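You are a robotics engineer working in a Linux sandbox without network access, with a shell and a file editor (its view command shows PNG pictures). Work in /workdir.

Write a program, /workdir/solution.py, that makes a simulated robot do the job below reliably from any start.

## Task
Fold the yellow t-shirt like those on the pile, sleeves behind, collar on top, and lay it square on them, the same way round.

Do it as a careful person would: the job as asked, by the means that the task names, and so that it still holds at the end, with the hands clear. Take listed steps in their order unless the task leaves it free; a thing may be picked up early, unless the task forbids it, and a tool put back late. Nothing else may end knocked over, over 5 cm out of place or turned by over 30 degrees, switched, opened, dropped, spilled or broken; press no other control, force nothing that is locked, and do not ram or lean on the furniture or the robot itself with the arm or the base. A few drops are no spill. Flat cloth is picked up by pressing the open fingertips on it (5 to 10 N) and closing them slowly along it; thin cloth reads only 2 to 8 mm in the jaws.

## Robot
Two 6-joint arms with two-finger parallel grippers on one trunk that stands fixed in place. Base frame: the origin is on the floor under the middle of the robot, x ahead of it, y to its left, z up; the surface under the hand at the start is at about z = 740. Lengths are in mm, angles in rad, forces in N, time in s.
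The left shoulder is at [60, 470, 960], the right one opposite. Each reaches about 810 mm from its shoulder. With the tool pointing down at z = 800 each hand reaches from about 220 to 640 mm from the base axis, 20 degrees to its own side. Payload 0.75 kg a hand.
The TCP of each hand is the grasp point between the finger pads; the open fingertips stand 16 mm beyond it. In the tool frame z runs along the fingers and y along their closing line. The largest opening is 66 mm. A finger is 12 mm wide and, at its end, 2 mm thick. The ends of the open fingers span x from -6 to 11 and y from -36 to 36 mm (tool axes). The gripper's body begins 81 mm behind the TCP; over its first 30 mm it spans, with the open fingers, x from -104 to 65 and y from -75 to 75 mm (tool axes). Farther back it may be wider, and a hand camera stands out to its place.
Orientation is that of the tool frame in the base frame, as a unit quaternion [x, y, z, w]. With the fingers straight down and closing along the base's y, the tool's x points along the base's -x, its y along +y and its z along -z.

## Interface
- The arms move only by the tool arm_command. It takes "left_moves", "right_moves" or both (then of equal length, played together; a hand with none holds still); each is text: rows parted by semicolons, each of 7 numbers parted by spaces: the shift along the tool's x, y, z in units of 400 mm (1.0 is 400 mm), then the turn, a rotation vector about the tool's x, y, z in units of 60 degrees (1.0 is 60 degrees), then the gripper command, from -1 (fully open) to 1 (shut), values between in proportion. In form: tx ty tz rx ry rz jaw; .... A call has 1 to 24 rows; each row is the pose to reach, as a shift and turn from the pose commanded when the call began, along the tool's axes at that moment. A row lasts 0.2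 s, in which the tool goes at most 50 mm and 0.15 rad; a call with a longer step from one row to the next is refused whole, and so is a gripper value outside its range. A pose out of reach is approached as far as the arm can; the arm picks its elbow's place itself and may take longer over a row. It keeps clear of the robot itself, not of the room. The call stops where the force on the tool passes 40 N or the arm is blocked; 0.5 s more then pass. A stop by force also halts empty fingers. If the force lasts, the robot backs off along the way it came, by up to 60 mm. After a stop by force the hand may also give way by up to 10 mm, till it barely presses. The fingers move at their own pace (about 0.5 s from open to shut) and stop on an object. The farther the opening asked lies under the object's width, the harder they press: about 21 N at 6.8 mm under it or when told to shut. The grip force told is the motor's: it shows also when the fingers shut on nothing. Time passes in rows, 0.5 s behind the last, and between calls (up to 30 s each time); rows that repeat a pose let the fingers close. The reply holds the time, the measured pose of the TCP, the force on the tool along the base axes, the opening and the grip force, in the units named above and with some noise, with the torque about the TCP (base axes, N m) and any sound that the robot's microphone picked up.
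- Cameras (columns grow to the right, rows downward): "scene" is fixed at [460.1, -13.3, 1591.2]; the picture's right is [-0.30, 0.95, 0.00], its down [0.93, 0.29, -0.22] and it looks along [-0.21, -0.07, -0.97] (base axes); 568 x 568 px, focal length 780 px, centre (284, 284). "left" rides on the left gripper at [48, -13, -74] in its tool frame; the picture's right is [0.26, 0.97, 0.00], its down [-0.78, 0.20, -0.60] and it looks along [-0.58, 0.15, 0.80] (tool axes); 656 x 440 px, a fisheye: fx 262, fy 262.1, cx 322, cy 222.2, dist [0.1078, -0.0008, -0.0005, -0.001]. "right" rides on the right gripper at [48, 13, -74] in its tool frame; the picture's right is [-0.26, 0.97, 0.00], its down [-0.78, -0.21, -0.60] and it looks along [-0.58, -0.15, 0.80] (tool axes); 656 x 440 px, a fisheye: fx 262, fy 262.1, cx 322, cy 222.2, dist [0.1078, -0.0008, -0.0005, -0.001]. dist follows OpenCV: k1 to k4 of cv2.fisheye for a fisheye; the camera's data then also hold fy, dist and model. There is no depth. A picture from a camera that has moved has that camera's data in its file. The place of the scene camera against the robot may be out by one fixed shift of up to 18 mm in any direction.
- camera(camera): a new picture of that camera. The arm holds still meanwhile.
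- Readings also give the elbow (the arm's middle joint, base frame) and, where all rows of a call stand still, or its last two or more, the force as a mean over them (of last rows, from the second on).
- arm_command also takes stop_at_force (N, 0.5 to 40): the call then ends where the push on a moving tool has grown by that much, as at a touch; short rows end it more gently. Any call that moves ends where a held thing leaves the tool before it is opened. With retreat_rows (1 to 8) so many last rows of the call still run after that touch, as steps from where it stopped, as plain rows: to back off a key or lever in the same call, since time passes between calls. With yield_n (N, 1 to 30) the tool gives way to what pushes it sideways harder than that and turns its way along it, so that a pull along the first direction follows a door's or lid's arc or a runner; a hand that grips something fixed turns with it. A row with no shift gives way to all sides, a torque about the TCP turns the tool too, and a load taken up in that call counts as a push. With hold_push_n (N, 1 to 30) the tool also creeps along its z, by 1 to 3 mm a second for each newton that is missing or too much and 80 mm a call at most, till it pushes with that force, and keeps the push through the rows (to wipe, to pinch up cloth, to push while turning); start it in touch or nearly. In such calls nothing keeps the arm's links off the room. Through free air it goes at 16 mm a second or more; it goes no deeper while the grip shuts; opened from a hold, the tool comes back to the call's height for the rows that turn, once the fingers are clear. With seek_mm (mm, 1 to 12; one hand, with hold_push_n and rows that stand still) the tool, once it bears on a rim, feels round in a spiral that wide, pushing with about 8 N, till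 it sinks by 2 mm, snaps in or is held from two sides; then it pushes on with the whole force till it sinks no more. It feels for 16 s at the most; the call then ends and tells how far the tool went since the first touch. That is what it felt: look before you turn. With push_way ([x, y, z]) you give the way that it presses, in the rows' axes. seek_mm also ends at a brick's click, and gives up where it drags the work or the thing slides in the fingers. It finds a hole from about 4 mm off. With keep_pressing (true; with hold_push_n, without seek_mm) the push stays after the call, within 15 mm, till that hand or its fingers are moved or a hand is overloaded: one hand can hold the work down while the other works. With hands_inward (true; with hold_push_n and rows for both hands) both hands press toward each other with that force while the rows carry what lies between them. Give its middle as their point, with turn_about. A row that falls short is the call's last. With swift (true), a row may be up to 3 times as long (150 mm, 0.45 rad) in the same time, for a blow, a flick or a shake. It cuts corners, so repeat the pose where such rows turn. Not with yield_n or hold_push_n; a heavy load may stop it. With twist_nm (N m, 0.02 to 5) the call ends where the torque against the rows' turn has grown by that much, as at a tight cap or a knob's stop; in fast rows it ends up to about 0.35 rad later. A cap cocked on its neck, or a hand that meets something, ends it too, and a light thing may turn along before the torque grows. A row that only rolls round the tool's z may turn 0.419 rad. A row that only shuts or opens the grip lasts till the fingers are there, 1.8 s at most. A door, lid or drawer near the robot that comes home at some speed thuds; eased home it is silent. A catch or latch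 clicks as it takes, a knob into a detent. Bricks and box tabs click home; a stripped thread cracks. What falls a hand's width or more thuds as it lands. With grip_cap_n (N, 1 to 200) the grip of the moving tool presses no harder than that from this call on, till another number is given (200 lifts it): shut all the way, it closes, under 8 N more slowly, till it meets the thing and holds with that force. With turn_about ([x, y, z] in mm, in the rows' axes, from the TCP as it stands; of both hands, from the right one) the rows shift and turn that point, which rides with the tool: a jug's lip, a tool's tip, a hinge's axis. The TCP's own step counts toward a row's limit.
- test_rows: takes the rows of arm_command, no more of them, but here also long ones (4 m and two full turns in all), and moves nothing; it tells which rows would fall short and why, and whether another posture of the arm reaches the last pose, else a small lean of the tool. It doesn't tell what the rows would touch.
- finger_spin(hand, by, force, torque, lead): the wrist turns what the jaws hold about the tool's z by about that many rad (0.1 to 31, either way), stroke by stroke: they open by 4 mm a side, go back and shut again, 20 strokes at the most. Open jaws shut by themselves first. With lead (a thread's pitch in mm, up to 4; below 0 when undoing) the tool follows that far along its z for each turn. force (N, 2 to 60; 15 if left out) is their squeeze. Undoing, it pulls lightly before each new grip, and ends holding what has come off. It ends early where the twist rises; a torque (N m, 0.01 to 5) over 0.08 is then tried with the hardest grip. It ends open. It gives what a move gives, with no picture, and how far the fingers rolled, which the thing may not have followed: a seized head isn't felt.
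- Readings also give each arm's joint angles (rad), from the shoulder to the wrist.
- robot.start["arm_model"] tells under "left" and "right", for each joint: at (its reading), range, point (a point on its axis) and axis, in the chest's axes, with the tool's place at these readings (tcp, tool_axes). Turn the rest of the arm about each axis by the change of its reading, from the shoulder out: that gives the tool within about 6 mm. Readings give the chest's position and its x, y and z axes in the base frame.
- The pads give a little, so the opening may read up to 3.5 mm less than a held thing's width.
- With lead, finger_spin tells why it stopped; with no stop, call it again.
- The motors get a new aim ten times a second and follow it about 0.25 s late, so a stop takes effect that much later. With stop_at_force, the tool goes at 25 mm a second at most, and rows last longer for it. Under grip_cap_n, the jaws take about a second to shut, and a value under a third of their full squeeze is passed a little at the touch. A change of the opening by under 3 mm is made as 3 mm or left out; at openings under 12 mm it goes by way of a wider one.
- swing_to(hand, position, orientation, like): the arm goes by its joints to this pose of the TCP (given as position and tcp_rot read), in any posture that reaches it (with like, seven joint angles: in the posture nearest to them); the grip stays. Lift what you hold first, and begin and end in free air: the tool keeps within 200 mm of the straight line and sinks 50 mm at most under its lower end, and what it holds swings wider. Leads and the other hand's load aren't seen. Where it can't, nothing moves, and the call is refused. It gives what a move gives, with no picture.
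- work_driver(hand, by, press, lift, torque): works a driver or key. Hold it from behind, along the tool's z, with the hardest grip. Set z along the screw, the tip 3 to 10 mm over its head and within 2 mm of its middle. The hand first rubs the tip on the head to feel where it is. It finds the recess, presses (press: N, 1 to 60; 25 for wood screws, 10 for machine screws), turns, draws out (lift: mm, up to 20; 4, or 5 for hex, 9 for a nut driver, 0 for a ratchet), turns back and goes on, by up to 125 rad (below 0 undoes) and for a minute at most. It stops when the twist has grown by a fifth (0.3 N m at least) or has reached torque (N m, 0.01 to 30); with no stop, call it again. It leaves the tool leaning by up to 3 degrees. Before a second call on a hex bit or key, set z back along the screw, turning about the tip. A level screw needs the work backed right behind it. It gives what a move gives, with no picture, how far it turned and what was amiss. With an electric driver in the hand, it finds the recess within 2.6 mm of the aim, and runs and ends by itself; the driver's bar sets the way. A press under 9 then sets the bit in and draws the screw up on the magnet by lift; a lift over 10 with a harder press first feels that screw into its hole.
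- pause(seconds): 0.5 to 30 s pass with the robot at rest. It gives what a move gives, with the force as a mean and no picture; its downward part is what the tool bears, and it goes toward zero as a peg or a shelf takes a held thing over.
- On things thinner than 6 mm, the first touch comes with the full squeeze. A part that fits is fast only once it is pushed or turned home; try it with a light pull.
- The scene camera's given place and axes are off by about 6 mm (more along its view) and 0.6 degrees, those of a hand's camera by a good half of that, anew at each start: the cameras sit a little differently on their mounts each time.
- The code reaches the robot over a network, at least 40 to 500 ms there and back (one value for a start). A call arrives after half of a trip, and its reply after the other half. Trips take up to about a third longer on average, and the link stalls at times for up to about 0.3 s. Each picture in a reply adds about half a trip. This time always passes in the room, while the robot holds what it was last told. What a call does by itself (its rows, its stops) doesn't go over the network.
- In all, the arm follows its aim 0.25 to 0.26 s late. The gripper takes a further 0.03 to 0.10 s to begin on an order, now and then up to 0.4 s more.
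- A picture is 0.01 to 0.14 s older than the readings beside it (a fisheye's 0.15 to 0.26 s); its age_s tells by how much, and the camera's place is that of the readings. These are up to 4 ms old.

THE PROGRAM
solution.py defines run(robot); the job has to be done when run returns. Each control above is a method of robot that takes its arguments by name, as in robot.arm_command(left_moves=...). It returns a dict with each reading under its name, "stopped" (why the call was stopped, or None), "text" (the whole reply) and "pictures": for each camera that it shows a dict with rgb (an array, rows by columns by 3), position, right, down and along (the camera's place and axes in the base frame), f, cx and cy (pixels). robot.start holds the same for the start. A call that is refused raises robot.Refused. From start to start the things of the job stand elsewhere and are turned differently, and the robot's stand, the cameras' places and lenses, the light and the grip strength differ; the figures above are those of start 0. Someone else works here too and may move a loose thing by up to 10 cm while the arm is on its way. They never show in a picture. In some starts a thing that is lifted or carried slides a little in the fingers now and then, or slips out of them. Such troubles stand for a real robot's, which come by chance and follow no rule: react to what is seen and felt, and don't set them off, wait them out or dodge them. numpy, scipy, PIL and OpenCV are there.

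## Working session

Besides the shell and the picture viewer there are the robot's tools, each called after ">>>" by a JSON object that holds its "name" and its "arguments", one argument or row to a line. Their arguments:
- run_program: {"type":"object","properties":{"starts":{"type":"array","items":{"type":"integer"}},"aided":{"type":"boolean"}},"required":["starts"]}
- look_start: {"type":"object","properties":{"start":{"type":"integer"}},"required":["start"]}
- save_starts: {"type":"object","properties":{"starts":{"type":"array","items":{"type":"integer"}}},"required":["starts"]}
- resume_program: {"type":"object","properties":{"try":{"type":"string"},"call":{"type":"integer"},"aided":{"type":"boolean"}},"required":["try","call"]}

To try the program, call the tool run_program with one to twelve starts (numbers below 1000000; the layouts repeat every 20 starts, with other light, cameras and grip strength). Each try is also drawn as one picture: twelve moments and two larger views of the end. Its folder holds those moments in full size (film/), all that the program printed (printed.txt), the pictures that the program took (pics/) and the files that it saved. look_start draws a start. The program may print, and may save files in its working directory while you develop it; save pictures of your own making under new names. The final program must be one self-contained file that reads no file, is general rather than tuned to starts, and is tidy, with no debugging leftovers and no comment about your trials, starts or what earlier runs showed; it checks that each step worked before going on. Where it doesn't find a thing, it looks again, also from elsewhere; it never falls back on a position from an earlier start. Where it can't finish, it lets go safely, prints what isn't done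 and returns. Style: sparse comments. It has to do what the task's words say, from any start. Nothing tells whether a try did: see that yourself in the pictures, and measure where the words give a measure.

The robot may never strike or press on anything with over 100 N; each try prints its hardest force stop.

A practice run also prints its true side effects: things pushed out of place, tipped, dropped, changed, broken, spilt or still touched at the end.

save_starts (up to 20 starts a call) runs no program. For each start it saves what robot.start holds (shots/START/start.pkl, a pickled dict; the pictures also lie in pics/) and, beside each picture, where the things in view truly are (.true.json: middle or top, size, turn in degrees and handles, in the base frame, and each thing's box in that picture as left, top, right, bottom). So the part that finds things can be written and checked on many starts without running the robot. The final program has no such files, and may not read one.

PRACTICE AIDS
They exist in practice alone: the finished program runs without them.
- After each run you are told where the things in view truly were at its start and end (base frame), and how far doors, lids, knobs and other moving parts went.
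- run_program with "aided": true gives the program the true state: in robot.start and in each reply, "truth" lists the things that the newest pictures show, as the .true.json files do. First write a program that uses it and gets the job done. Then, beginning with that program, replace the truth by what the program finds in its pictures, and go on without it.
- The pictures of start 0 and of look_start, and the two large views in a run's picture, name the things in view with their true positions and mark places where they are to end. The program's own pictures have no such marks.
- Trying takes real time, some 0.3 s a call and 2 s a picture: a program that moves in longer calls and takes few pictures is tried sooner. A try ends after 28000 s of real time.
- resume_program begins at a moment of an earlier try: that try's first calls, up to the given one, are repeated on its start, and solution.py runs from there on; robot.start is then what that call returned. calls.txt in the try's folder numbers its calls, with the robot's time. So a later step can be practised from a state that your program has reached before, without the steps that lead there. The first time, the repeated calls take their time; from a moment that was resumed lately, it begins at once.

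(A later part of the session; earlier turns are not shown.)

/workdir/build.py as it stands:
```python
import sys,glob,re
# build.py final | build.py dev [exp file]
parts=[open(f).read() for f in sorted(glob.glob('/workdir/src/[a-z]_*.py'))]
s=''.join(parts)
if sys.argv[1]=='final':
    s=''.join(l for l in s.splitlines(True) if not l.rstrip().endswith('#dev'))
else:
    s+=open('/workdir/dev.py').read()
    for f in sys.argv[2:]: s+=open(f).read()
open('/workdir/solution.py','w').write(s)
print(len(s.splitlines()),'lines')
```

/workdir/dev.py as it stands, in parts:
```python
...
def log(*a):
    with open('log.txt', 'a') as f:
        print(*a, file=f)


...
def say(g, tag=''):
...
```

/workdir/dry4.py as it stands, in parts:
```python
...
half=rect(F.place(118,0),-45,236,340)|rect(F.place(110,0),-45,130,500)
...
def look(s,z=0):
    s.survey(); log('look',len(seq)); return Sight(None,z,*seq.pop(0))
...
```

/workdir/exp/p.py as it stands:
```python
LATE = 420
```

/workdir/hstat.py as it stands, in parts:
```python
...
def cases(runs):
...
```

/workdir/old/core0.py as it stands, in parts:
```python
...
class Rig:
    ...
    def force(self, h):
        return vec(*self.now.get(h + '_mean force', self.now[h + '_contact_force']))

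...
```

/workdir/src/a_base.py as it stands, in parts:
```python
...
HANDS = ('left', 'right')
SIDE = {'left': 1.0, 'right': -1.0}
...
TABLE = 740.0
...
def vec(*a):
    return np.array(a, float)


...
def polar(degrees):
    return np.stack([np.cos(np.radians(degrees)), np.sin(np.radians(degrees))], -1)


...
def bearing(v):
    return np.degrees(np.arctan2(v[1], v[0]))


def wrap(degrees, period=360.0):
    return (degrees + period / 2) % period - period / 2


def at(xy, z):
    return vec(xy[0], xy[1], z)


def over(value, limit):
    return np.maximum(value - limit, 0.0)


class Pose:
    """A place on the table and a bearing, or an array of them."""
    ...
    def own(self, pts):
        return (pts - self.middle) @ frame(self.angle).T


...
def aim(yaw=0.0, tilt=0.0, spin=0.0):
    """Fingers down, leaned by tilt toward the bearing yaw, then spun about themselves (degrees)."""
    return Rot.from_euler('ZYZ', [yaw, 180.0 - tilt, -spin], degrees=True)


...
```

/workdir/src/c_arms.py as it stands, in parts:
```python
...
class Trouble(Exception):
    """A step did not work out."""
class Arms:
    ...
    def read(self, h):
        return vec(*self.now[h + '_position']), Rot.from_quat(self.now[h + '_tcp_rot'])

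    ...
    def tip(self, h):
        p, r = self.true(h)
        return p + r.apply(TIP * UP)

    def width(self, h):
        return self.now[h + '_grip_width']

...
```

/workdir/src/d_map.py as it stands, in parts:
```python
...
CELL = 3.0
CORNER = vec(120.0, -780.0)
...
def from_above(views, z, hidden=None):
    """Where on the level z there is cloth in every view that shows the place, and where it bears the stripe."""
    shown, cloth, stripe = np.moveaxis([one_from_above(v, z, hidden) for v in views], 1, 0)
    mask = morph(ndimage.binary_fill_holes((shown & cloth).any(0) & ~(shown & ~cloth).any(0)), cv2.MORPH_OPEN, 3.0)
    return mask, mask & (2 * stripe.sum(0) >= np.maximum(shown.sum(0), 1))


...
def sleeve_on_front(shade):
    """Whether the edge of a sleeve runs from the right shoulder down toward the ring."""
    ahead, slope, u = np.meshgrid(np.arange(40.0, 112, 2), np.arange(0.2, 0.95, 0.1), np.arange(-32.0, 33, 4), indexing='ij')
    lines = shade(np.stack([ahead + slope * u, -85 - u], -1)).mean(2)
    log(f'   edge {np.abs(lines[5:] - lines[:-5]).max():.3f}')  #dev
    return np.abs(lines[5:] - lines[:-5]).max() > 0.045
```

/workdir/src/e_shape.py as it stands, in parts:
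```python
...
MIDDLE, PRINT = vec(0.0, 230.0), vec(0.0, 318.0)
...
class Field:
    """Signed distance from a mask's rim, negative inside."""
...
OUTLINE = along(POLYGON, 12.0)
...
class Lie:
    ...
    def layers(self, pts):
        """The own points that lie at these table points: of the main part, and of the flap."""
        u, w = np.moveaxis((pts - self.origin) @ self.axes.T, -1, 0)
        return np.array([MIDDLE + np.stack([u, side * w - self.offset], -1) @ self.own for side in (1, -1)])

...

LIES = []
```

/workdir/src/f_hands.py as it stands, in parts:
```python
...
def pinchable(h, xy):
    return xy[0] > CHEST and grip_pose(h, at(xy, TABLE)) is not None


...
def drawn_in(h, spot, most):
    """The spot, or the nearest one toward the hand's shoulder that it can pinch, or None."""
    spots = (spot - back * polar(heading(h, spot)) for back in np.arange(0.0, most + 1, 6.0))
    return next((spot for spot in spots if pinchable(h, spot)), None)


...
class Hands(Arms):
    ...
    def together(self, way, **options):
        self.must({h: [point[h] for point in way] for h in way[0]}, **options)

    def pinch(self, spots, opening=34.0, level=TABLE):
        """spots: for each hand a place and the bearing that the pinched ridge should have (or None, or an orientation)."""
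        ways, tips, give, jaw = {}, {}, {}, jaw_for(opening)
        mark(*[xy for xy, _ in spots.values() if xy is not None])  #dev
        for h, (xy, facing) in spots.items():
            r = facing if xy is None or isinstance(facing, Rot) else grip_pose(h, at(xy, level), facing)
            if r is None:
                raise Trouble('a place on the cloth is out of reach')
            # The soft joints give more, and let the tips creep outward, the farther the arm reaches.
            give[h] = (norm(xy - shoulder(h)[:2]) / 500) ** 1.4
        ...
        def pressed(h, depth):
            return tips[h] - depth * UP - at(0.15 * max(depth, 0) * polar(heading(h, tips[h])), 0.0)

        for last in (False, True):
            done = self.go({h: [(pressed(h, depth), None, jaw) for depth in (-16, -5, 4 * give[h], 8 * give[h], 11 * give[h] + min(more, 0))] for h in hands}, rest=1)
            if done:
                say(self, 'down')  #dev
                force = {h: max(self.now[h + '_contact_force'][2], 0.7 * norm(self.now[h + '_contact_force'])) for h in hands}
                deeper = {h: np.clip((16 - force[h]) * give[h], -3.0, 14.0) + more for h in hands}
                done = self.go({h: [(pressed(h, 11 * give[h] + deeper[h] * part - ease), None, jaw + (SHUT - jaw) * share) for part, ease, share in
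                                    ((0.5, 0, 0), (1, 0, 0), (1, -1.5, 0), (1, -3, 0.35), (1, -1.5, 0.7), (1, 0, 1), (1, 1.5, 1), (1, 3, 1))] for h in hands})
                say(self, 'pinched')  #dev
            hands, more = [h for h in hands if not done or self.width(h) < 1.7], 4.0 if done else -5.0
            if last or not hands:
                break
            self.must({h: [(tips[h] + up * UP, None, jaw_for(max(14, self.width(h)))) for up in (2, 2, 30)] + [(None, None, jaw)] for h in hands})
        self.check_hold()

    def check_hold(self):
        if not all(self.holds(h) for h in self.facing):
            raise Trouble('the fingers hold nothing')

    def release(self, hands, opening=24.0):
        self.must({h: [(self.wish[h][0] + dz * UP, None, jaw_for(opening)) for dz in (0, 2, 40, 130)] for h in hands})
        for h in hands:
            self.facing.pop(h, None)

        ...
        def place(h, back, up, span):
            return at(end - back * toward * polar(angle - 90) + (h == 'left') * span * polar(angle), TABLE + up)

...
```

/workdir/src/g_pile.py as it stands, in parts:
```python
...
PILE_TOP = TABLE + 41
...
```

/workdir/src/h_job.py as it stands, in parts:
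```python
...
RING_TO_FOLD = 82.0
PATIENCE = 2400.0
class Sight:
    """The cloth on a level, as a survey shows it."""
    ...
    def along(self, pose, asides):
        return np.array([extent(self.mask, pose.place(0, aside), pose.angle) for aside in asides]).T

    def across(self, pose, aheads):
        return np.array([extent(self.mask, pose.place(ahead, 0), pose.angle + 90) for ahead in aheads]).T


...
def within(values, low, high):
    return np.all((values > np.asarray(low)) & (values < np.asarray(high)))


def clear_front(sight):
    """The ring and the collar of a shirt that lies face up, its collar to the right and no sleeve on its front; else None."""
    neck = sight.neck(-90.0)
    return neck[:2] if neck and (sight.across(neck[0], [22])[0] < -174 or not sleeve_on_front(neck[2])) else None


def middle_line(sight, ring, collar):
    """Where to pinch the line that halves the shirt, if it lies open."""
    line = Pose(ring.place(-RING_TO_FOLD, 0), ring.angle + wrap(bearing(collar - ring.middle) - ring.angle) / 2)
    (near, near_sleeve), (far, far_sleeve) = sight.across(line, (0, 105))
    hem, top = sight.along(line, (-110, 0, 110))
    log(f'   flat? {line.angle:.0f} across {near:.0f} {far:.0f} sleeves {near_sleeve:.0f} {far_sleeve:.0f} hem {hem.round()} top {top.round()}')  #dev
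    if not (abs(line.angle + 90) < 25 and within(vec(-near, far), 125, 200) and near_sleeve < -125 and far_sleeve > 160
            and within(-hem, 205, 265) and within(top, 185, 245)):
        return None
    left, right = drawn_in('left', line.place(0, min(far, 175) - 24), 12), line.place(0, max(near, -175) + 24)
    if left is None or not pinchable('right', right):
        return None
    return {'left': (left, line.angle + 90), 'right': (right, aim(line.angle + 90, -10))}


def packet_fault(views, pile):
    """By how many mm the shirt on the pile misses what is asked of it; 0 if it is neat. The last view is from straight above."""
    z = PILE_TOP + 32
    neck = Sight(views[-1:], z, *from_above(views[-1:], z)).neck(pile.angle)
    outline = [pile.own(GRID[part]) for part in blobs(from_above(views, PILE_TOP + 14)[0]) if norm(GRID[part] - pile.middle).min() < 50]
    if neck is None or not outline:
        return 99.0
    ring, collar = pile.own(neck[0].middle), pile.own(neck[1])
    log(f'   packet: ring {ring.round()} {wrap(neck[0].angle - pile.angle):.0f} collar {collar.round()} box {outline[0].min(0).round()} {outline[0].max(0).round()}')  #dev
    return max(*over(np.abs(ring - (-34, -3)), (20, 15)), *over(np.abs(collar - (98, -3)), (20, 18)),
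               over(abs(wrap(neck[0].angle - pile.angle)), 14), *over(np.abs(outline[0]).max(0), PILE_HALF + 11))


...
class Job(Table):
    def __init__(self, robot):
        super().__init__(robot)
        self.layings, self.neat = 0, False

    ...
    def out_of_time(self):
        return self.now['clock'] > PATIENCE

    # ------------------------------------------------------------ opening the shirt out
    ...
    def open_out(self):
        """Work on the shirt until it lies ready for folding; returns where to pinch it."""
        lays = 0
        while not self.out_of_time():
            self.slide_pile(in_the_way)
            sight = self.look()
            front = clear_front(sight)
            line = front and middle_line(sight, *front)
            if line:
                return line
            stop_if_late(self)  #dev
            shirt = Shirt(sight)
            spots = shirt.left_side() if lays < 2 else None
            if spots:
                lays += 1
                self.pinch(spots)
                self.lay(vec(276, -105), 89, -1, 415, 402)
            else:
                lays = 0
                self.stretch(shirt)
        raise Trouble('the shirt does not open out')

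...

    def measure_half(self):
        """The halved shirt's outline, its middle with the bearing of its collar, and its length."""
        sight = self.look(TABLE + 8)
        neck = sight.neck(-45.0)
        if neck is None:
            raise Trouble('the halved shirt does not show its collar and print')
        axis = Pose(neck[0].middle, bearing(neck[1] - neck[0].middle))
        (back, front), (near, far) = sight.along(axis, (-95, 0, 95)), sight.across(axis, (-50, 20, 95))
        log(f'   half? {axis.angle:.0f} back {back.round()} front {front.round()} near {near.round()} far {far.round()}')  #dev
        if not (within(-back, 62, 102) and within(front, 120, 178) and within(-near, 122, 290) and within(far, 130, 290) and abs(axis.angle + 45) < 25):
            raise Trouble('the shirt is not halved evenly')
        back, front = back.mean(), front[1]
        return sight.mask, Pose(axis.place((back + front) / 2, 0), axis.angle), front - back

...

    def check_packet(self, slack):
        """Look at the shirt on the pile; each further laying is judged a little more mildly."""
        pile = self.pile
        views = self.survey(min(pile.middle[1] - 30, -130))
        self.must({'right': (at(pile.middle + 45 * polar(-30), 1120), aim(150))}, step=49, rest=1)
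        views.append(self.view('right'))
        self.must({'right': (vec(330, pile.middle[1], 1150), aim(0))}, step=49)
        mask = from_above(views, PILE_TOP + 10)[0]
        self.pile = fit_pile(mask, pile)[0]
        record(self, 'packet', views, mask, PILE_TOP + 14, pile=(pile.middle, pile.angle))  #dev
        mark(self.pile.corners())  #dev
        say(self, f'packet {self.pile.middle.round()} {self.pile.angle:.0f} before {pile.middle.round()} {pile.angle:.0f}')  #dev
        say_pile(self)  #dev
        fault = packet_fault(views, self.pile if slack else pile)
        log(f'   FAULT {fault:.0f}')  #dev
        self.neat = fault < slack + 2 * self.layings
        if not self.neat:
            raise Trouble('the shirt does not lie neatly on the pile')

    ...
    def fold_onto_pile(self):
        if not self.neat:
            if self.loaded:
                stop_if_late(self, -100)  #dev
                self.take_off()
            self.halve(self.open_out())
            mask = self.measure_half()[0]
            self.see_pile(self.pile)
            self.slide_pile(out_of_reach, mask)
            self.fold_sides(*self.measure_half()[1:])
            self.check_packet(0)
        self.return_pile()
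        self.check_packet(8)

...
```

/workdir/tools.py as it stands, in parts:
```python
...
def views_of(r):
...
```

```bash
cd /workdir && mkdir -p old/src053 && cp src/*.py old/src053/ && python - <<'EOF'
import re
def sub(f,a,b):
    s=open(f).read(); assert s.count(a)==1,(f,a,s.count(a)); open(f,'w').write(s.replace(a,b))
sub('src/e_shape.py','''LIES = []''','''def shoulders_bearing(mask, guess):
    """The bearing of the shirt's collar by the outline of its shoulders; guess is the pose of its middle."""
    field, (aside, ahead) = Field(mask, CORNER, CELL), (OUTLINE[(OUTLINE[:, 1] > 380) & (np.abs(OUTLINE[:, 0]) < 145)] - MIDDLE).T
    return optimize.least_squares(lambda x: field(Pose(x[:2], x[2]).place(ahead, aside)), vec(*guess.middle, guess.angle),
                                  loss='soft_l1', f_scale=3.0, x_scale=(3, 3, 1)).x[2]


LIES = []''')
s=open('src/h_job.py').read()
a=s.index('def clear_front'); b=s.index('def packet_fault')
s=s[:a]+'''def clear_front(sight):
    """The ring of a shirt that lies face up, its collar to the right and no sleeve on its front; else None."""
    neck = sight.neck(-90.0)
    return neck[0] if neck and (sight.across(neck[0], [22])[0] < -174 or not sleeve_on_front(neck[2])) else None


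def middle_line(sight, ring):
    """Where to pinch the line that halves the shirt, if it lies open."""
    line = Pose(ring.place(-RING_TO_FOLD, 0), ring.angle)
    line.angle = shoulders_bearing(sight.mask, line) - 1.6
    hem, top = sight.along(line, (-110, 0, 110))
    line.middle = line.place((hem[1] + top[1]) / 2 + 11.5, 0)
    (near, near_sleeve), (far, far_sleeve) = sight.across(line, (0, 105))
    log(f'   flat? {line.angle:.0f} ring {ring.angle:.0f} across {near:.0f} {far:.0f} sleeves {near_sleeve:.0f} {far_sleeve:.0f} hem {hem.round()} top {top.round()}')  #dev
    if not (abs(line.angle + 90) < 20 and within(vec(-near, far, far - near), (130, 130, 295), (190, 185, 358)) and near_sleeve < -125 and far_sleeve > 215
            and within(top - hem, (400, 435, 410), 472) and within(top, 180, 245)):
        return None
    left, right = drawn_in('left', line.place(0, min(far, 175) - 24), 12), line.place(0, max(near, -175) + 24)
    if left is None or not pinchable('right', right):
        return None
    # The left hand faces a little outward, which keeps its wrist off the right one.
    return {'left': (left, line.angle + 75), 'right': (right, aim(line.angle + 90, -10))}


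'''+s[b:]
a=s.index('    def measure_half'); b=s.index('    def check_packet')
s=s[:a]+'''    def measure_half(self, slack):
        """The halved shirt's outline, its middle with the bearing of its collar, and its length."""
        sight = self.look(TABLE + 8)
        neck = sight.neck(-45.0)
        if neck is None:
            raise Trouble('the halved shirt does not show its collar and print')
        ring, collar, asides = neck[0].middle, neck[1], np.linspace(-100.0, 100.0, 9)
        axis = Pose((ring + collar) / 2, bearing(collar - ring))
        skew = -np.degrees(np.polyfit(asides, sight.along(axis, asides)[0], 1)[0]) - 2
        axis.angle += skew / 2
        (back, front), sides = sight.along(axis, asides), np.abs(sight.across(axis, (-115, -45, 30)))
        lengths, hem = front - back, front[4] - axis.own(collar)[0]
        fault = max(2 * (abs(skew) - 5.5), np.ptp(back) - 18, lengths.max() - 254, 212 - lengths.min(), hem - 31, 122 - sides.min(), sides.max() - 290,
                    abs(axis.own(ring)[0] - back[4] - RING_TO_FOLD - 3) - 15, abs(axis.angle + 45) - 25)
        log(f'   half? {axis.angle:.0f} skew {skew:.1f} back {back[::2].round()} lengths {lengths[::2].round()} hem {hem:.0f} sides {sides.round().tolist()} fault {fault:.0f}')  #dev
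        if fault > slack:
            raise Trouble('the shirt is not halved evenly')
        return sight.mask, Pose(axis.place((back.mean() + front[4]) / 2, 0), axis.angle), front[4] - back.mean()

    def fold_sides(self, half, length):
        """Hang the halved shirt from its right side's fold line and lay it on the pile so that both sides come under it."""
        line = {'left': (22 - length / 2, -103.0), 'right': (182 - length / 2, -97.0)}
        r = {'left': aim(0, 25), 'right': aim(180, 22)}
        # At the collar's end the pinch has to catch the hem's half too.
        self.pinch({h: (half.place(*line[h]), Rot.from_euler('z', half.angle, degrees=True) * r[h]) for h in HANDS}, 50.0, thick='right')
        ahead = {h: half.own(self.tip(h)[:2])[0] - 5 * SIDE[h] + 3 for h in HANDS}

        def over_pile(aside, up):
            return {h: (at(self.pile.place(ahead[h], aside - 3 * SIDE[h]), PILE_TOP + up), Rot.from_euler('z', self.pile.angle, degrees=True) * r[h]) for h in HANDS}

        self.together([{h: (at(self.wish[h][0][:2] + aside * polar(half.angle + 90), z),) for h in HANDS} for aside, z in ((20, TABLE + 80), (120, PILE_TOP + 330))]
                      + [over_pile(-53, 365)], rest=3)
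        say(self, f'hang {np.round([over_pile(-53, 365)[h][0] for h in HANDS]).tolist()}')  #dev
        self.check_hold()
        self.loaded = True
        self.together([over_pile(155, 157)], step=35, rest=1)
        say(self, f'turn {np.round([over_pile(155, 157)[h][0] for h in HANDS]).tolist()}')  #dev
        self.together([over_pile(*p) for p in ((100, 167), (32, 129), (-51, 50), (-89, 24))], step=30, rest=1)
        say(self, f'laid {np.round([over_pile(-89, 24)[h][0] for h in HANDS]).tolist()}')  #dev
        self.release(HANDS)
        self.layings += 1

'''+s[b:]
open('src/h_job.py','w').write(s)
f='src/h_job.py'
sub(f,'''            front = clear_front(sight)
            line = front and middle_line(sight, *front)''','''            ring = clear_front(sight)
            line = ring and middle_line(sight, ring)''')
sub(f,'''            mask = self.measure_half()[0]
''','''            mask = self.measure_half(min(self.halvings, 6) - 1)[0]
''')
sub(f,'self.measure_half()[1:]','self.measure_half(12)[1:]')
sub(f,'self.layings, self.neat = 0, False','self.halvings, self.layings, self.neat = 0, 0, False')
sub(f,'''        self.check_hold()
        self.release(HANDS)

    def measure_half''','''        self.check_hold()
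        self.release(HANDS)
        self.halvings += 1

    def measure_half''')
sub(f,'''        return self.now['clock'] > PATIENCE
''','''        """A shirt that is on the pile is only taken off while there is time to fold it anew."""
        return self.now['clock'] > PATIENCE - 600 * self.loaded
''')
sub(f,'''(ring - (-34, -3)), (20, 15)), *over(np.abs(collar - (98, -3)), (20, 18)),
               over(abs(wrap(neck[0].angle - pile.angle)), 14)''','''(ring - (-33, 0)), (18, 14)), *over(np.abs(collar - (100, 0)), (18, 16)),
               over(abs(wrap(neck[0].angle - pile.angle)), 10)''')
f='src/f_hands.py'
sub(f,'''    def pinch(self, spots, opening=34.0, level=TABLE):
        """spots: for each hand a place and the bearing that the pinched ridge should have (or None, or an orientation)."""''',
'''    def pinch(self, spots, opening=34.0, level=TABLE, thick=None):
        """spots: for each hand a place and the bearing that the pinched ridge should have (or None, or an orientation).

        thick: the hand that has to catch several layers.
        """''')
sub(f,"self.width(h) < 1.7], 4.0","self.width(h) < (4.3 if h == thick else 1.7)], 4.0")
sub(f,"np.clip((16 - force[h]) * give[h], -3.0, 14.0) + more","np.clip(min(16 - force[h], 9) * give[h], -3.0, 14.0) + more")
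sub(f,"deeper[h] * part - ease)","deeper[h] * part - ease * min(give[h], 1))")
EOF
grep -n "xy is None\|xy is not None" src/*.py; cat dry4.py | head -60; echo "LATE = 700" > exp/p.py; python build.py dev exp/p.py
```

```text
src/f_hands.py:70:        mark(*[xy for xy, _ in spots.values() if xy is not None])  #dev
src/f_hands.py:72:            r = facing if xy is None or isinstance(facing, Rot) else grip_pose(h, at(xy, level), facing)
import mock,os,sys,numpy as np
os.makedirs('/tmp/mock',exist_ok=True); os.chdir('/tmp/mock'); os.system('rm -f log.txt rec*')
ns={}; exec(compile(open('/workdir/solution.py').read(),'solution.py','exec'),ns); globals().update({k:v for k,v in ns.items() if k[0]!='_'})
ns['record']=lambda *a,**k:None; ns['truth_of']=lambda *a:[]; ns['LATE']=9999
ns['Arms'].view=lambda s,h:None
ns['find_collar']=lambda sh:(vec(135,0),0.05); ns['shading']=lambda *a:None; ns['sleeve_on_front']=lambda s,n=[0,0,0,0,0,0,0,0,0,0,0,0,0,0,0,0,0]:n.pop(0)
def rect(c,a,l,w): return (np.abs((GRID-c)@frame(a).T)<(l/2,w/2)).all(-1)
def ring(P): return np.abs(off_ring(*np.moveaxis(P.own(GRID),-1,0)))<4
F=Pose(vec(288,160)+130*polar(45),-45)
half=rect(F.place(118,0),-45,236,340)|rect(F.place(110,0),-45,130,500)
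def lay(own,end,angle,up):
    # flat shirt, near hold point own at end, hold line at bearing angle
    a=angle-bearing(vec(own[0]-159,own[1]-12))-90; P=Pose(vec(0,0),a); P=Pose(end-P.place(own[1],-own[0]),a)
    o=P.own(GRID); m=(SHIRT(o[...,::-1])<0)&(-o[...,1]<own[0]+12)
    return m,(ring(Pose(P.place(318,0),a)) if up else no)
no=np.zeros(GRID.shape[:2],bool); tr=rect(vec(425,290),77,450,110)
diag=(Lie(321,59,98,607,130).distance(GRID)<0,no)
def lie(x,up):
    L=Lie(*x); return L.distance(GRID)<0,(L.off_print(GRID).T<4)&(norm(GRID-L.place(PRINT))<70) if up else no
Md,Mu,Nd,Nu=lie((40,61,95,615,85),0),lie((40,61,95,615,85),1),lie((318,64,99,617,70),0),lie((318,64,99,617,70),1)
tr2=rect(vec(570,-85),-40,450,110)
good=[Nu,lay(SEAM,vec(276,-105),89,1),(half,ring(Pose(F.place(82,0),-45))),(half,ring(Pose(F.place(82,0),-45)))]
seq=[(norm(GRID-(500,-260))<70,no),(tr2,no),(tr,no),Md,(tr,no),Mu,(tr2,no),Nd,(tr2,no)]+good+[(norm(GRID-(450,50))<90,no),(tr,no),(tr,no)]+good
def look(s,z=0):
    s.survey(); log('look',len(seq)); return Sight(None,z,*seq.pop(0))
J=ns['Job']; J.look=look
def see(s,e):
    s.survey(); s.note_pile(e); log('  pile',e.middle.round(),round(e.angle))
J.see_pile=see
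def cal(s): s.edges=vec(200,850,450,-700)
J.calibrate=cal
J.find_pile=lambda s:s.note_pile(Pile(vec(420,-480),10))
faults=[20,0,0]; ns['packet_fault']=lambda *a:faults.pop(0)
ns['fit_pile']=lambda m,p:(p,1); ns['say_pile']=lambda g:None
ns['from_above']=lambda *a:(no,no)
od=ns['Arms'].order
def order(s,h,tip,r):
    p,q=od(s,h,tip,r); d=norm(p+q.apply(16*UP)-tip)
    if d>18: log('   SHORT',h,tip.round(),round(d))
    return p,q
ns['Arms'].order=order
if __name__=='__main__':
    m=mock.Mock(13); ns['run'](m); print(m.t,m.n)
1456 lines
```

```bash
cd /workdir && sed -i 's/r = facing if xy is None or isinstance(facing, Rot)/r = facing if isinstance(facing, Rot)/' src/f_hands.py && python build.py dev exp/p.py && (time python dry4.py) 2>&1 | tail -8; grep -E "flat|half|SHORT|TROUBLE|ODD" /tmp/mock/log.txt | cut -c1-200 | head -30; cat > h3.py <<'EOF'
from hstat import *
import tools
tools.log=lambda *a:print(*a) if 'flat' in a[0] or 'half' in a[0] else None
class J(Job):
    def __init__(s,S): s.S=S
    def look(s,z): return s.S
for d,k,a,b,pin,end in cases(sys.argv[1:]):
    print(d,k)
    V=views_of(a); S=Sight(V,744,a['mask'],from_above(V,744)[1]); ring=clear_front(S); r=ring and middle_line(S,ring)
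    print('    ->',r and [r[h][0].round() for h in HANDS],[m.round() for m in a['marks'][-2:]])
    V=views_of(b); S=Sight(V,748,b['mask'],from_above(V,748)[1])
    try: J(S).measure_half(0)
    except Trouble as e: print('    ',e)
EOF
python h3.py 053 | cut -c1-220
```

```text
1456 lines
Trouble: the shirt does not lie neatly on the pile
Done: the shirt lies folded on the pile.
602.8000000000005 226

real	0m25.174s
user	0m23.746s
sys	0m0.445s
   flat? -5 ring -35 across -241 147 sleeves -301 129 hem [-86. -77.  18.] top [217. 197. 175.]
   flat? -131 ring -129 across -246 200 sleeves -170 161 hem [-190.  -99.   -0.] top [199. 220. 198.]
   flat? -94 ring -93 across -162 173 sleeves -161 257 hem [-236. -237. -241.] top [200. 221. 199.]
   half? -46 skew -1.7 back [-148. -149. -150. -151. -152.] lengths [237. 237. 237. 237. 237.] hem 19 sides [[173.0, 252.0, 250.0], [249.0, 250.0, 232.0]] fault -8
   half? -46 skew -1.7 back [-148. -149. -150. -151. -152.] lengths [237. 237. 237. 237. 237.] hem 19 sides [[173.0, 252.0, 250.0], [249.0, 250.0, 232.0]] fault -8
TROUBLE the shirt does not lie neatly on the pile
   flat? -131 ring -129 across -246 200 sleeves -170 161 hem [-190.  -99.   -0.] top [199. 220. 198.]
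   flat? -94 ring -93 across -162 173 sleeves -161 257 hem [-236. -237. -241.] top [200. 221. 199.]
   half? -46 skew -1.7 back [-148. -149. -150. -151. -152.] lengths [237. 237. 237. 237. 237.] hem 19 sides [[173.0, 252.0, 250.0], [249.0, 250.0, 232.0]] fault -8
   half? -46 skew -1.7 back [-148. -149. -150. -151. -152.] lengths [237. 237. 237. 237. 237.] hem 19 sides [[173.0, 252.0, 250.0], [249.0, 250.0, 232.0]] fault -8
runs/053_start40 10
   flat? -94 ring -90 across -151 168 sleeves -147 274 hem [-233. -222. -221.] top [210. 230. 210.]
    -> [array([572.,  42.]), array([302.,  62.])] [array([574.,  65.]), array([304.,  71.])]
   half? -48 skew 5.3 back [-156. -157. -164. -166. -171.] lengths [218. 228. 248. 250. 235.] hem 19 sides [[152.0, 184.0, 157.0], [189.0, 229.0, 175.0]] fault -0
runs/053_start41 13
   flat? -94 ring -90 across -154 168 sleeves -159 261 hem [-222. -217. -215.] top [217. 237. 216.]
    -> [array([563.,  40.]), array([289.,  57.])] [array([560.,  67.]), array([289.,  73.])]
   half? -50 skew 4.1 back [-155. -164. -167. -169. -172.] lengths [228. 248. 258. 263. 241.] hem 26 sides [[159.0, 184.0, 185.0], [167.0, 213.0, 167.0]] fault 9
     the shirt is not halved evenly
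runs/053_start42 7
   flat? -94 ring -93 across -166 171 sleeves -164 272 hem [-236. -241. -249.] top [203. 213. 200.]
    -> [array([584.,  48.]), array([295.,  68.])] [array([584.,  46.]), array([298.,  65.])]
   half? -48 skew 1.3 back [-148. -153. -155. -155. -158.] lengths [245. 246. 246. 242. 239.] hem 23 sides [[166.0, 190.0, 181.0], [177.0, 229.0, 181.0]] fault -8
runs/053_start43 10
   flat? -96 ring -95 across -178 164 sleeves -172 270 hem [-238. -243. -254.] top [208. 214. 203.]
    -> [array([584.,  44.]), array([294.,  73.])] [array([584.,  43.]), array([294.,  67.])]
   half? -46 skew -0.9 back [-148. -149. -150. -151. -154.] lengths [232. 232. 234. 234. 237.] hem 15 sides [[177.0, 214.0, 198.0], [191.0, 224.0, 176.0]] fault -9
runs/053_start44 10
   flat? -93 ring -95 across -154 162 sleeves -150 262 hem [-217. -236. -255.] top [201. 210. 197.]
    -> [array([572.,  51.]), array([304.,  67.])] [array([571.,  46.]), array([304.,  69.])]
   half? -43 skew -6.1 back [-149. -150. -150. -146. -144.] lengths [251. 254. 253. 245. 239.] hem 36 sides [[158.0, 165.0, 169.0], [172.0, 199.0, 180.0]] fault 5
     the shirt is not halved evenly
runs/053_start46 7
   flat? -93 ring -91 across -155 161 sleeves -146 260 hem [-257. -254. -257.] top [199. 197. 191.]
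    -> [array([568.,  58.]), array([301.,  72.])] [array([566.,  37.]), array([301.,  58.])]
   half? -47 skew -1.0 back [-148. -153. -155. -155. -154.] lengths [239. 248. 248. 248. 243.] hem 28 sides [[166.0, 179.0, 175.0], [184.0, 216.0, 162.0]] fault -3
runs/053_start48 7
   flat? -95 ring -93 across -165 164 sleeves -165 275 hem [-213. -229. -238.] top [211. 221. 218.]
    -> [array([581.,  46.]), array([301.,  69.])] [array([581.,  57.]), array([301.,  74.])]
   half? -49 skew 0.3 back [-158. -161. -163. -164. -166.] lengths [228. 243. 237. 250. 237.] hem 6 sides [[165.0, 185.0, 174.0], [177.0, 216.0, 201.0]] fault -4
runs/053_start49 15
   flat? -93 ring -94 across -160 157 sleeves -162 259 hem [-227. -237. -250.] top [194. 200. 190.]
    -> [array([569.,  46.]), array([301.,  63.])] [array([568.,  32.]), array([301.,  63.])]
   half? -45 skew 2.8 back [-138. -142. -146. -151. -151.] lengths [251. 251. 251. 247. 236.] hem 37 sides [[167.0, 197.0, 161.0], [175.0, 203.0, 175.0]] fault 6
     the shirt is not halved evenly
runs/053_start50 11
   flat? -93 ring -91 across -169 168 sleeves -163 273 hem [-211. -229. -244.] top [207. 217. 208.]
    -> [array([575.,  51.]), array([286.,  67.])] [array([575.,  60.]), array([286.,  69.])]
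   half? -45 skew 4.1 back [-148. -153. -157. -162. -162.] lengths [234. 234. 234. 247. 228.] hem 9 sides [[166.0, 198.0, 159.0], [182.0, 223.0, 202.0]] fault -3
runs/053_start51 11
   flat? -86 ring -92 across -183 130 sleeves -194 231 hem [-237. -242. -244.] top [204. 203. 190.]
    -> None [array([605.,  65.]), array([303.,  66.])]
   half? -47 skew -13.8 back [-131. -121. -122. -112. -123.] lengths [247. 243. 251. 241. 237.] hem 61 sides [[182.0, 217.0, 213.0], [190.0, 206.0, 145.0]] fault 30
     the shirt is not halved evenly
```

```bash
cd /workdir && sed -i 's/lengths.max() - 254, 212 - lengths.min(), hem - 31/lengths.max() - 254, 212 - lengths.min(), np.ptp(lengths) - 26, hem - 31/' src/h_job.py && python build.py dev exp/p.py
```

```text
1456 lines
```

>>> {"name": "run_program", "arguments": {
  "starts": [52,53,54,55,56,57,58,59,60,61,62,63],
  "aided": true
}}

```text
start 52: the program ran to its end; ended at 828 s after 448 calls; force stops 0; side effects: none; picture: runs/055_start52/film.png
truly, at the start (base frame, mm): yellow t-shirt middle [382.0, 55.0, 775.0], its own corners (two of the hem, then the upper outer ends) [[303.0, 35.0, 742.0], [370.0, 75.0, 741.0], [426.0, -35.0, 741.0], [302.0, 106.0, 743.0]], the middle of its top edge [485.0, 32.0, 742.0], 17% lying open; folded yellow t-shirt middle [476.0, -235.0, 771.0], turned -83.0 degrees; folded yellow t-shirt middle [488.0, -225.0, 750.0], turned -86.0 degrees
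truly, at the end (base frame, mm): yellow t-shirt middle [529.0, 53.0, 747.0], its own corners (two of the hem, then the upper outer ends) [[413.0, 14.0, 746.0], [652.0, -193.0, 747.0], [349.0, -97.0, 741.0], [587.0, 311.0, 760.0]], the middle of its top edge [398.0, 177.0, 742.0], 57% lying open
Trouble: the shirt does not lie neatly on the pile
Trouble: the shirt is not halved evenly
Trouble: late
Not done: the shirt does not lie neatly folded on the pile.

start 53: the program ran to its end; ended at 768 s after 391 calls; force stops 1, the hardest at 40 N; side effects: none; picture: runs/055_start53/film.png
truly, at the start (base frame, mm): yellow t-shirt middle [445.0, 217.0, 775.0], its own corners (two of the hem, then the upper outer ends) [[365.0, 218.0, 742.0], [440.0, 239.0, 741.0], [465.0, 118.0, 741.0], [382.0, 287.0, 743.0]], the middle of its top edge [540.0, 168.0, 742.0], 17% lying open; folded yellow t-shirt middle [425.0, -195.0, 771.0], turned -82.0 degrees; folded yellow t-shirt middle [437.0, -184.0, 750.0], turned -85.0 degrees
truly, at the end (base frame, mm): yellow t-shirt middle [519.0, 50.0, 747.0], its own corners (two of the hem, then the upper outer ends) [[423.0, 103.0, 750.0], [567.0, 325.0, 750.0], [296.0, 132.0, 741.0], [617.0, -192.0, 758.0]], the middle of its top edge [431.0, -83.0, 746.0], 54% lying open
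Trouble: the shirt is not halved evenly
Trouble: the shirt is not halved evenly
Trouble: late
Not done: the shirt does not lie neatly folded on the pile.

start 54: the program ran to its end; ended at 338 s after 185 calls; force stops 0; side effects: none; picture: runs/055_start54/film.png
truly, at the start (base frame, mm): yellow t-shirt middle [416.0, -13.0, 775.0], its own corners (two of the hem, then the upper outer ends) [[336.0, -5.0, 742.0], [413.0, 10.0, 741.0], [429.0, -112.0, 741.0], [359.0, 62.0, 743.0]], the middle of its top edge [507.0, -69.0, 742.0], 17% lying open; folded yellow t-shirt middle [460.0, -314.0, 771.0], turned -87.0 degrees; folded yellow t-shirt middle [471.0, -308.0, 750.0], turned -89.0 degrees
truly, at the end (base frame, mm): yellow t-shirt middle [455.0, -310.0, 793.0], its own corners (two of the hem, then the upper outer ends) [[539.0, -317.0, 783.0], [526.0, -401.0, 793.0], [483.0, -292.0, 795.0], [452.0, -327.0, 782.0]], the middle of its top edge [572.0, -336.0, 786.0], 30% lying open; folded yellow t-shirt middle [462.0, -310.0, 771.0], turned -99.0 degrees; folded yellow t-shirt middle [463.0, -321.0, 750.0], turned -101.0 degrees
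Done: the shirt lies folded on the pile.

start 55: the program ran to its end; ended at 709 s after 351 calls; force stops 1, the hardest at 40 N; side effects: none; picture: runs/055_start55/film.png
truly, at the start (base frame, mm): yellow t-shirt middle [414.0, -48.0, 775.0], its own corners (two of the hem, then the upper outer ends) [[333.0, -49.0, 742.0], [408.0, -26.0, 741.0], [436.0, -146.0, 741.0], [349.0, 21.0, 743.0]], the middle of its top edge [510.0, -95.0, 742.0], 17% lying open
truly, at the end (base frame, mm): yellow t-shirt middle [560.0, 21.0, 749.0], its own corners (two of the hem, then the upper outer ends) [[572.0, 306.0, 742.0], [401.0, 100.0, 747.0], [585.0, -152.0, 756.0], [393.0, 50.0, 757.0]], the middle of its top edge [559.0, -178.0, 746.0], 47% lying open; folded yellow t-shirt middle [430.0, -446.0, 771.0], turned -63.0 degrees; folded yellow t-shirt middle [436.0, -438.0, 750.0], turned -66.0 degrees
Trouble: the fingers hold nothing
Trouble: stopped in row 1 (left hand): the held thing left the tool; the commanded pose is now the measured one
Trouble: late
Not done: the shirt does not lie neatly folded on the pile.

start 56: the program ran to its end; ended at 537 s after 263 calls; force stops 1, the hardest at 40 N; side effects: none; picture: runs/055_start56/film.png
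truly, at the start (base frame, mm): yellow t-shirt middle [450.0, 26.0, 775.0], its own corners (two of the hem, then the upper outer ends) [[370.0, 26.0, 742.0], [445.0, 48.0, 741.0], [471.0, -72.0, 741.0], [387.0, 96.0, 743.0]], the middle of its top edge [545.0, -23.0, 742.0], 18% lying open; folded yellow t-shirt middle [474.0, -434.0, 771.0], turned -96.0 degrees; folded yellow t-shirt middle [483.0, -436.0, 750.0], turned -98.0 degrees
truly, at the end (base frame, mm): yellow t-shirt middle [477.0, -420.0, 796.0], its own corners (two of the hem, then the upper outer ends) [[572.0, -456.0, 783.0], [570.0, -461.0, 784.0], [503.0, -384.0, 805.0], [480.0, -432.0, 782.0]], the middle of its top edge [592.0, -446.0, 786.0], 27% lying open; folded yellow t-shirt middle [477.0, -422.0, 771.0], turned -100.0 degrees; folded yellow t-shirt middle [479.0, -429.0, 750.0], turned -102.0 degrees
Trouble: stopped in row 4 (left hand): the held thing left the tool; the commanded pose is now the measured one
Done: the shirt lies folded on the pile.

start 57: the program ran to its end; ended at 728 s after 335 calls; force stops 0; side effects: none; picture: runs/055_start57/film.png
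truly, at the start (base frame, mm): yellow t-shirt middle [498.0, -99.0, 775.0], its own corners (two of the hem, then the upper outer ends) [[424.0, -66.0, 742.0], [502.0, -76.0, 741.0], [478.0, -197.0, 741.0], [467.0, -9.0, 743.0]], the middle of its top edge [566.0, -180.0, 742.0], 17% lying open
truly, at the end (base frame, mm): yellow t-shirt middle [535.0, 36.0, 746.0], its own corners (two of the hem, then the upper outer ends) [[306.0, 203.0, 749.0], [315.0, -124.0, 752.0], [642.0, -226.0, 751.0], [602.0, 274.0, 744.0]], the middle of its top edge [700.0, 31.0, 742.0], 75% lying open; folded yellow t-shirt middle [395.0, -525.0, 771.0], turned -110.0 degrees; folded yellow t-shirt middle [405.0, -523.0, 750.0], turned -112.0 degrees
Trouble: stopped in row 1 (left hand): the held thing left the tool; the commanded pose is now the measured one
Trouble: late
Not done: the shirt does not lie neatly folded on the pile.

start 58: the program ran to its end; ended at 508 s after 254 calls; force stops 0; side effects: none; picture: runs/055_start58/film.png
truly, at the start (base frame, mm): yellow t-shirt middle [444.0, 22.0, 775.0], its own corners (two of the hem, then the upper outer ends) [[364.0, 15.0, 742.0], [436.0, 44.0, 741.0], [475.0, -73.0, 741.0], [374.0, 86.0, 743.0]], the middle of its top edge [543.0, -16.0, 742.0], 17% lying open; folded yellow t-shirt middle [420.0, -462.0, 771.0], turned -115.0 degrees; folded yellow t-shirt middle [430.0, -457.0, 750.0], turned -118.0 degrees
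truly, at the end (base frame, mm): yellow t-shirt middle [403.0, -463.0, 795.0], its own corners (two of the hem, then the upper outer ends) [[519.0, -486.0, 783.0], [479.0, -522.0, 783.0], [416.0, -557.0, 794.0], [394.0, -478.0, 782.0]], the middle of its top edge [516.0, -497.0, 793.0], 29% lying open; folded yellow t-shirt middle [410.0, -457.0, 771.0], turned -116.0 degrees; folded yellow t-shirt middle [419.0, -450.0, 750.0], turned -117.0 degrees
Done: the shirt lies folded on the pile.

start 59: the program ran to its end; ended at 521 s after 249 calls; force stops 0; side effects: none; picture: runs/055_start59/film.png
truly, at the start (base frame, mm): yellow t-shirt middle [456.0, 15.0, 775.0], its own corners (two of the hem, then the upper outer ends) [[377.0, 1.0, 742.0], [447.0, 36.0, 741.0], [494.0, -78.0, 741.0], [381.0, 73.0, 743.0]], the middle of its top edge [558.0, -16.0, 742.0], 17% lying open; folded yellow t-shirt middle [463.0, -389.0, 771.0], turned -76.0 degrees; folded yellow t-shirt middle [474.0, -377.0, 750.0], turned -79.0 degrees
truly, at the end (base frame, mm): yellow t-shirt middle [426.0, -381.0, 801.0], its own corners (two of the hem, then the upper outer ends) [[462.0, -439.0, 783.0], [409.0, -378.0, 802.0], [447.0, -336.0, 813.0], [463.0, -383.0, 782.0]], the middle of its top edge [562.0, -371.0, 783.0], 25% lying open; folded yellow t-shirt middle [464.0, -382.0, 771.0], turned -81.0 degrees; folded yellow t-shirt middle [466.0, -377.0, 750.0], turned -82.0 degrees
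Done: the shirt lies folded on the pile.

start 60: the program ran to its end; ended at 795 s after 399 calls; force stops 0; side effects: none; picture: runs/055_start60/film.png
truly, at the start (base frame, mm): yellow t-shirt middle [479.0, -2.0, 775.0], its own corners (two of the hem, then the upper outer ends) [[399.0, -7.0, 742.0], [472.0, 20.0, 741.0], [508.0, -98.0, 741.0], [410.0, 63.0, 743.0]], the middle of its top edge [578.0, -42.0, 742.0], 17% lying open
truly, at the end (base frame, mm): yellow t-shirt middle [471.0, -418.0, 794.0], its own corners (two of the hem, then the upper outer ends) [[593.0, -412.0, 783.0], [565.0, -438.0, 783.0], [493.0, -383.0, 796.0], [461.0, -455.0, 782.0]], the middle of its top edge [589.0, -444.0, 796.0], 28% lying open; folded yellow t-shirt middle [482.0, -413.0, 771.0], turned -105.0 degrees; folded yellow t-shirt middle [483.0, -416.0, 750.0], turned -107.0 degrees
Done: the shirt lies folded on the pile.

start 61: the program ran to its end; ended at 703 s after 353 calls; force stops 0; side effects: none; picture: runs/055_start61/film.png
truly, at the start (base frame, mm): yellow t-shirt middle [465.0, -5.0, 775.0], its own corners (two of the hem, then the upper outer ends) [[389.0, -34.0, 742.0], [452.0, 14.0, 741.0], [520.0, -89.0, 741.0], [380.0, 37.0, 743.0]], the middle of its top edge [571.0, -15.0, 742.0], 17% lying open; folded yellow t-shirt middle [398.0, -517.0, 771.0], turned -108.0 degrees; folded yellow t-shirt middle [407.0, -516.0, 750.0], turned -111.0 degrees
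truly, at the end (base frame, mm): yellow t-shirt middle [398.0, -517.0, 793.0], its own corners (two of the hem, then the upper outer ends) [[520.0, -553.0, 782.0], [489.0, -604.0, 783.0], [410.0, -513.0, 798.0], [373.0, -543.0, 783.0]], the middle of its top edge [502.0, -566.0, 788.0], 29% lying open; folded yellow t-shirt middle [405.0, -515.0, 771.0], turned -116.0 degrees; folded yellow t-shirt middle [403.0, -507.0, 750.0], turned -116.0 degrees
Done: the shirt lies folded on the pile.

start 62: the program ran to its end; ended at 784 s after 382 calls; force stops 0; side effects: none; picture: runs/055_start62/film.png
truly, at the start (base frame, mm): yellow t-shirt middle [393.0, -13.0, 775.0], its own corners (two of the hem, then the upper outer ends) [[313.0, -20.0, 742.0], [385.0, 9.0, 741.0], [424.0, -108.0, 741.0], [323.0, 51.0, 743.0]], the middle of its top edge [492.0, -51.0, 742.0], 17% lying open; folded yellow t-shirt middle [425.0, -337.0, 771.0], turned -100.0 degrees; folded yellow t-shirt middle [435.0, -341.0, 750.0], turned -103.0 degrees
truly, at the end (base frame, mm): yellow t-shirt middle [459.0, 187.0, 747.0], its own corners (two of the hem, then the upper outer ends) [[662.0, 214.0, 742.0], [440.0, -29.0, 752.0], [375.0, 50.0, 751.0], [628.0, 359.0, 744.0]], the middle of its top edge [529.0, 109.0, 747.0], 53% lying open; folded yellow t-shirt middle [425.0, -337.0, 771.0], turned -100.0 degrees; folded yellow t-shirt middle [435.0, -341.0, 750.0], turned -103.0 degrees
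Trouble: the shirt is not halved evenly
Trouble: the shirt is not halved evenly
Trouble: late
Not done: the shirt does not lie neatly folded on the pile.

start 63: the program ran to its end; ended at 375 s after 197 calls; force stops 0; side effects: none; picture: runs/055_start63/film.png
truly, at the start (base frame, mm): yellow t-shirt middle [466.0, 107.0, 775.0], its own corners (two of the hem, then the upper outer ends) [[388.0, 126.0, 742.0], [466.0, 130.0, 741.0], [464.0, 6.0, 741.0], [421.0, 189.0, 743.0]], the middle of its top edge [548.0, 38.0, 742.0], 17% lying open; folded yellow t-shirt middle [399.0, -302.0, 771.0], turned -104.0 degrees; folded yellow t-shirt middle [409.0, -304.0, 750.0], turned -107.0 degrees
truly, at the end (base frame, mm): yellow t-shirt middle [378.0, -291.0, 795.0], its own corners (two of the hem, then the upper outer ends) [[495.0, -314.0, 783.0], [469.0, -323.0, 786.0], [409.0, -257.0, 791.0], [371.0, -320.0, 789.0]], the middle of its top edge [486.0, -340.0, 795.0], 27% lying open; folded yellow t-shirt middle [387.0, -297.0, 771.0], turned -111.0 degrees; folded yellow t-shirt middle [396.0, -295.0, 750.0], turned -110.0 degrees
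Done: the shirt lies folded on the pile.
```

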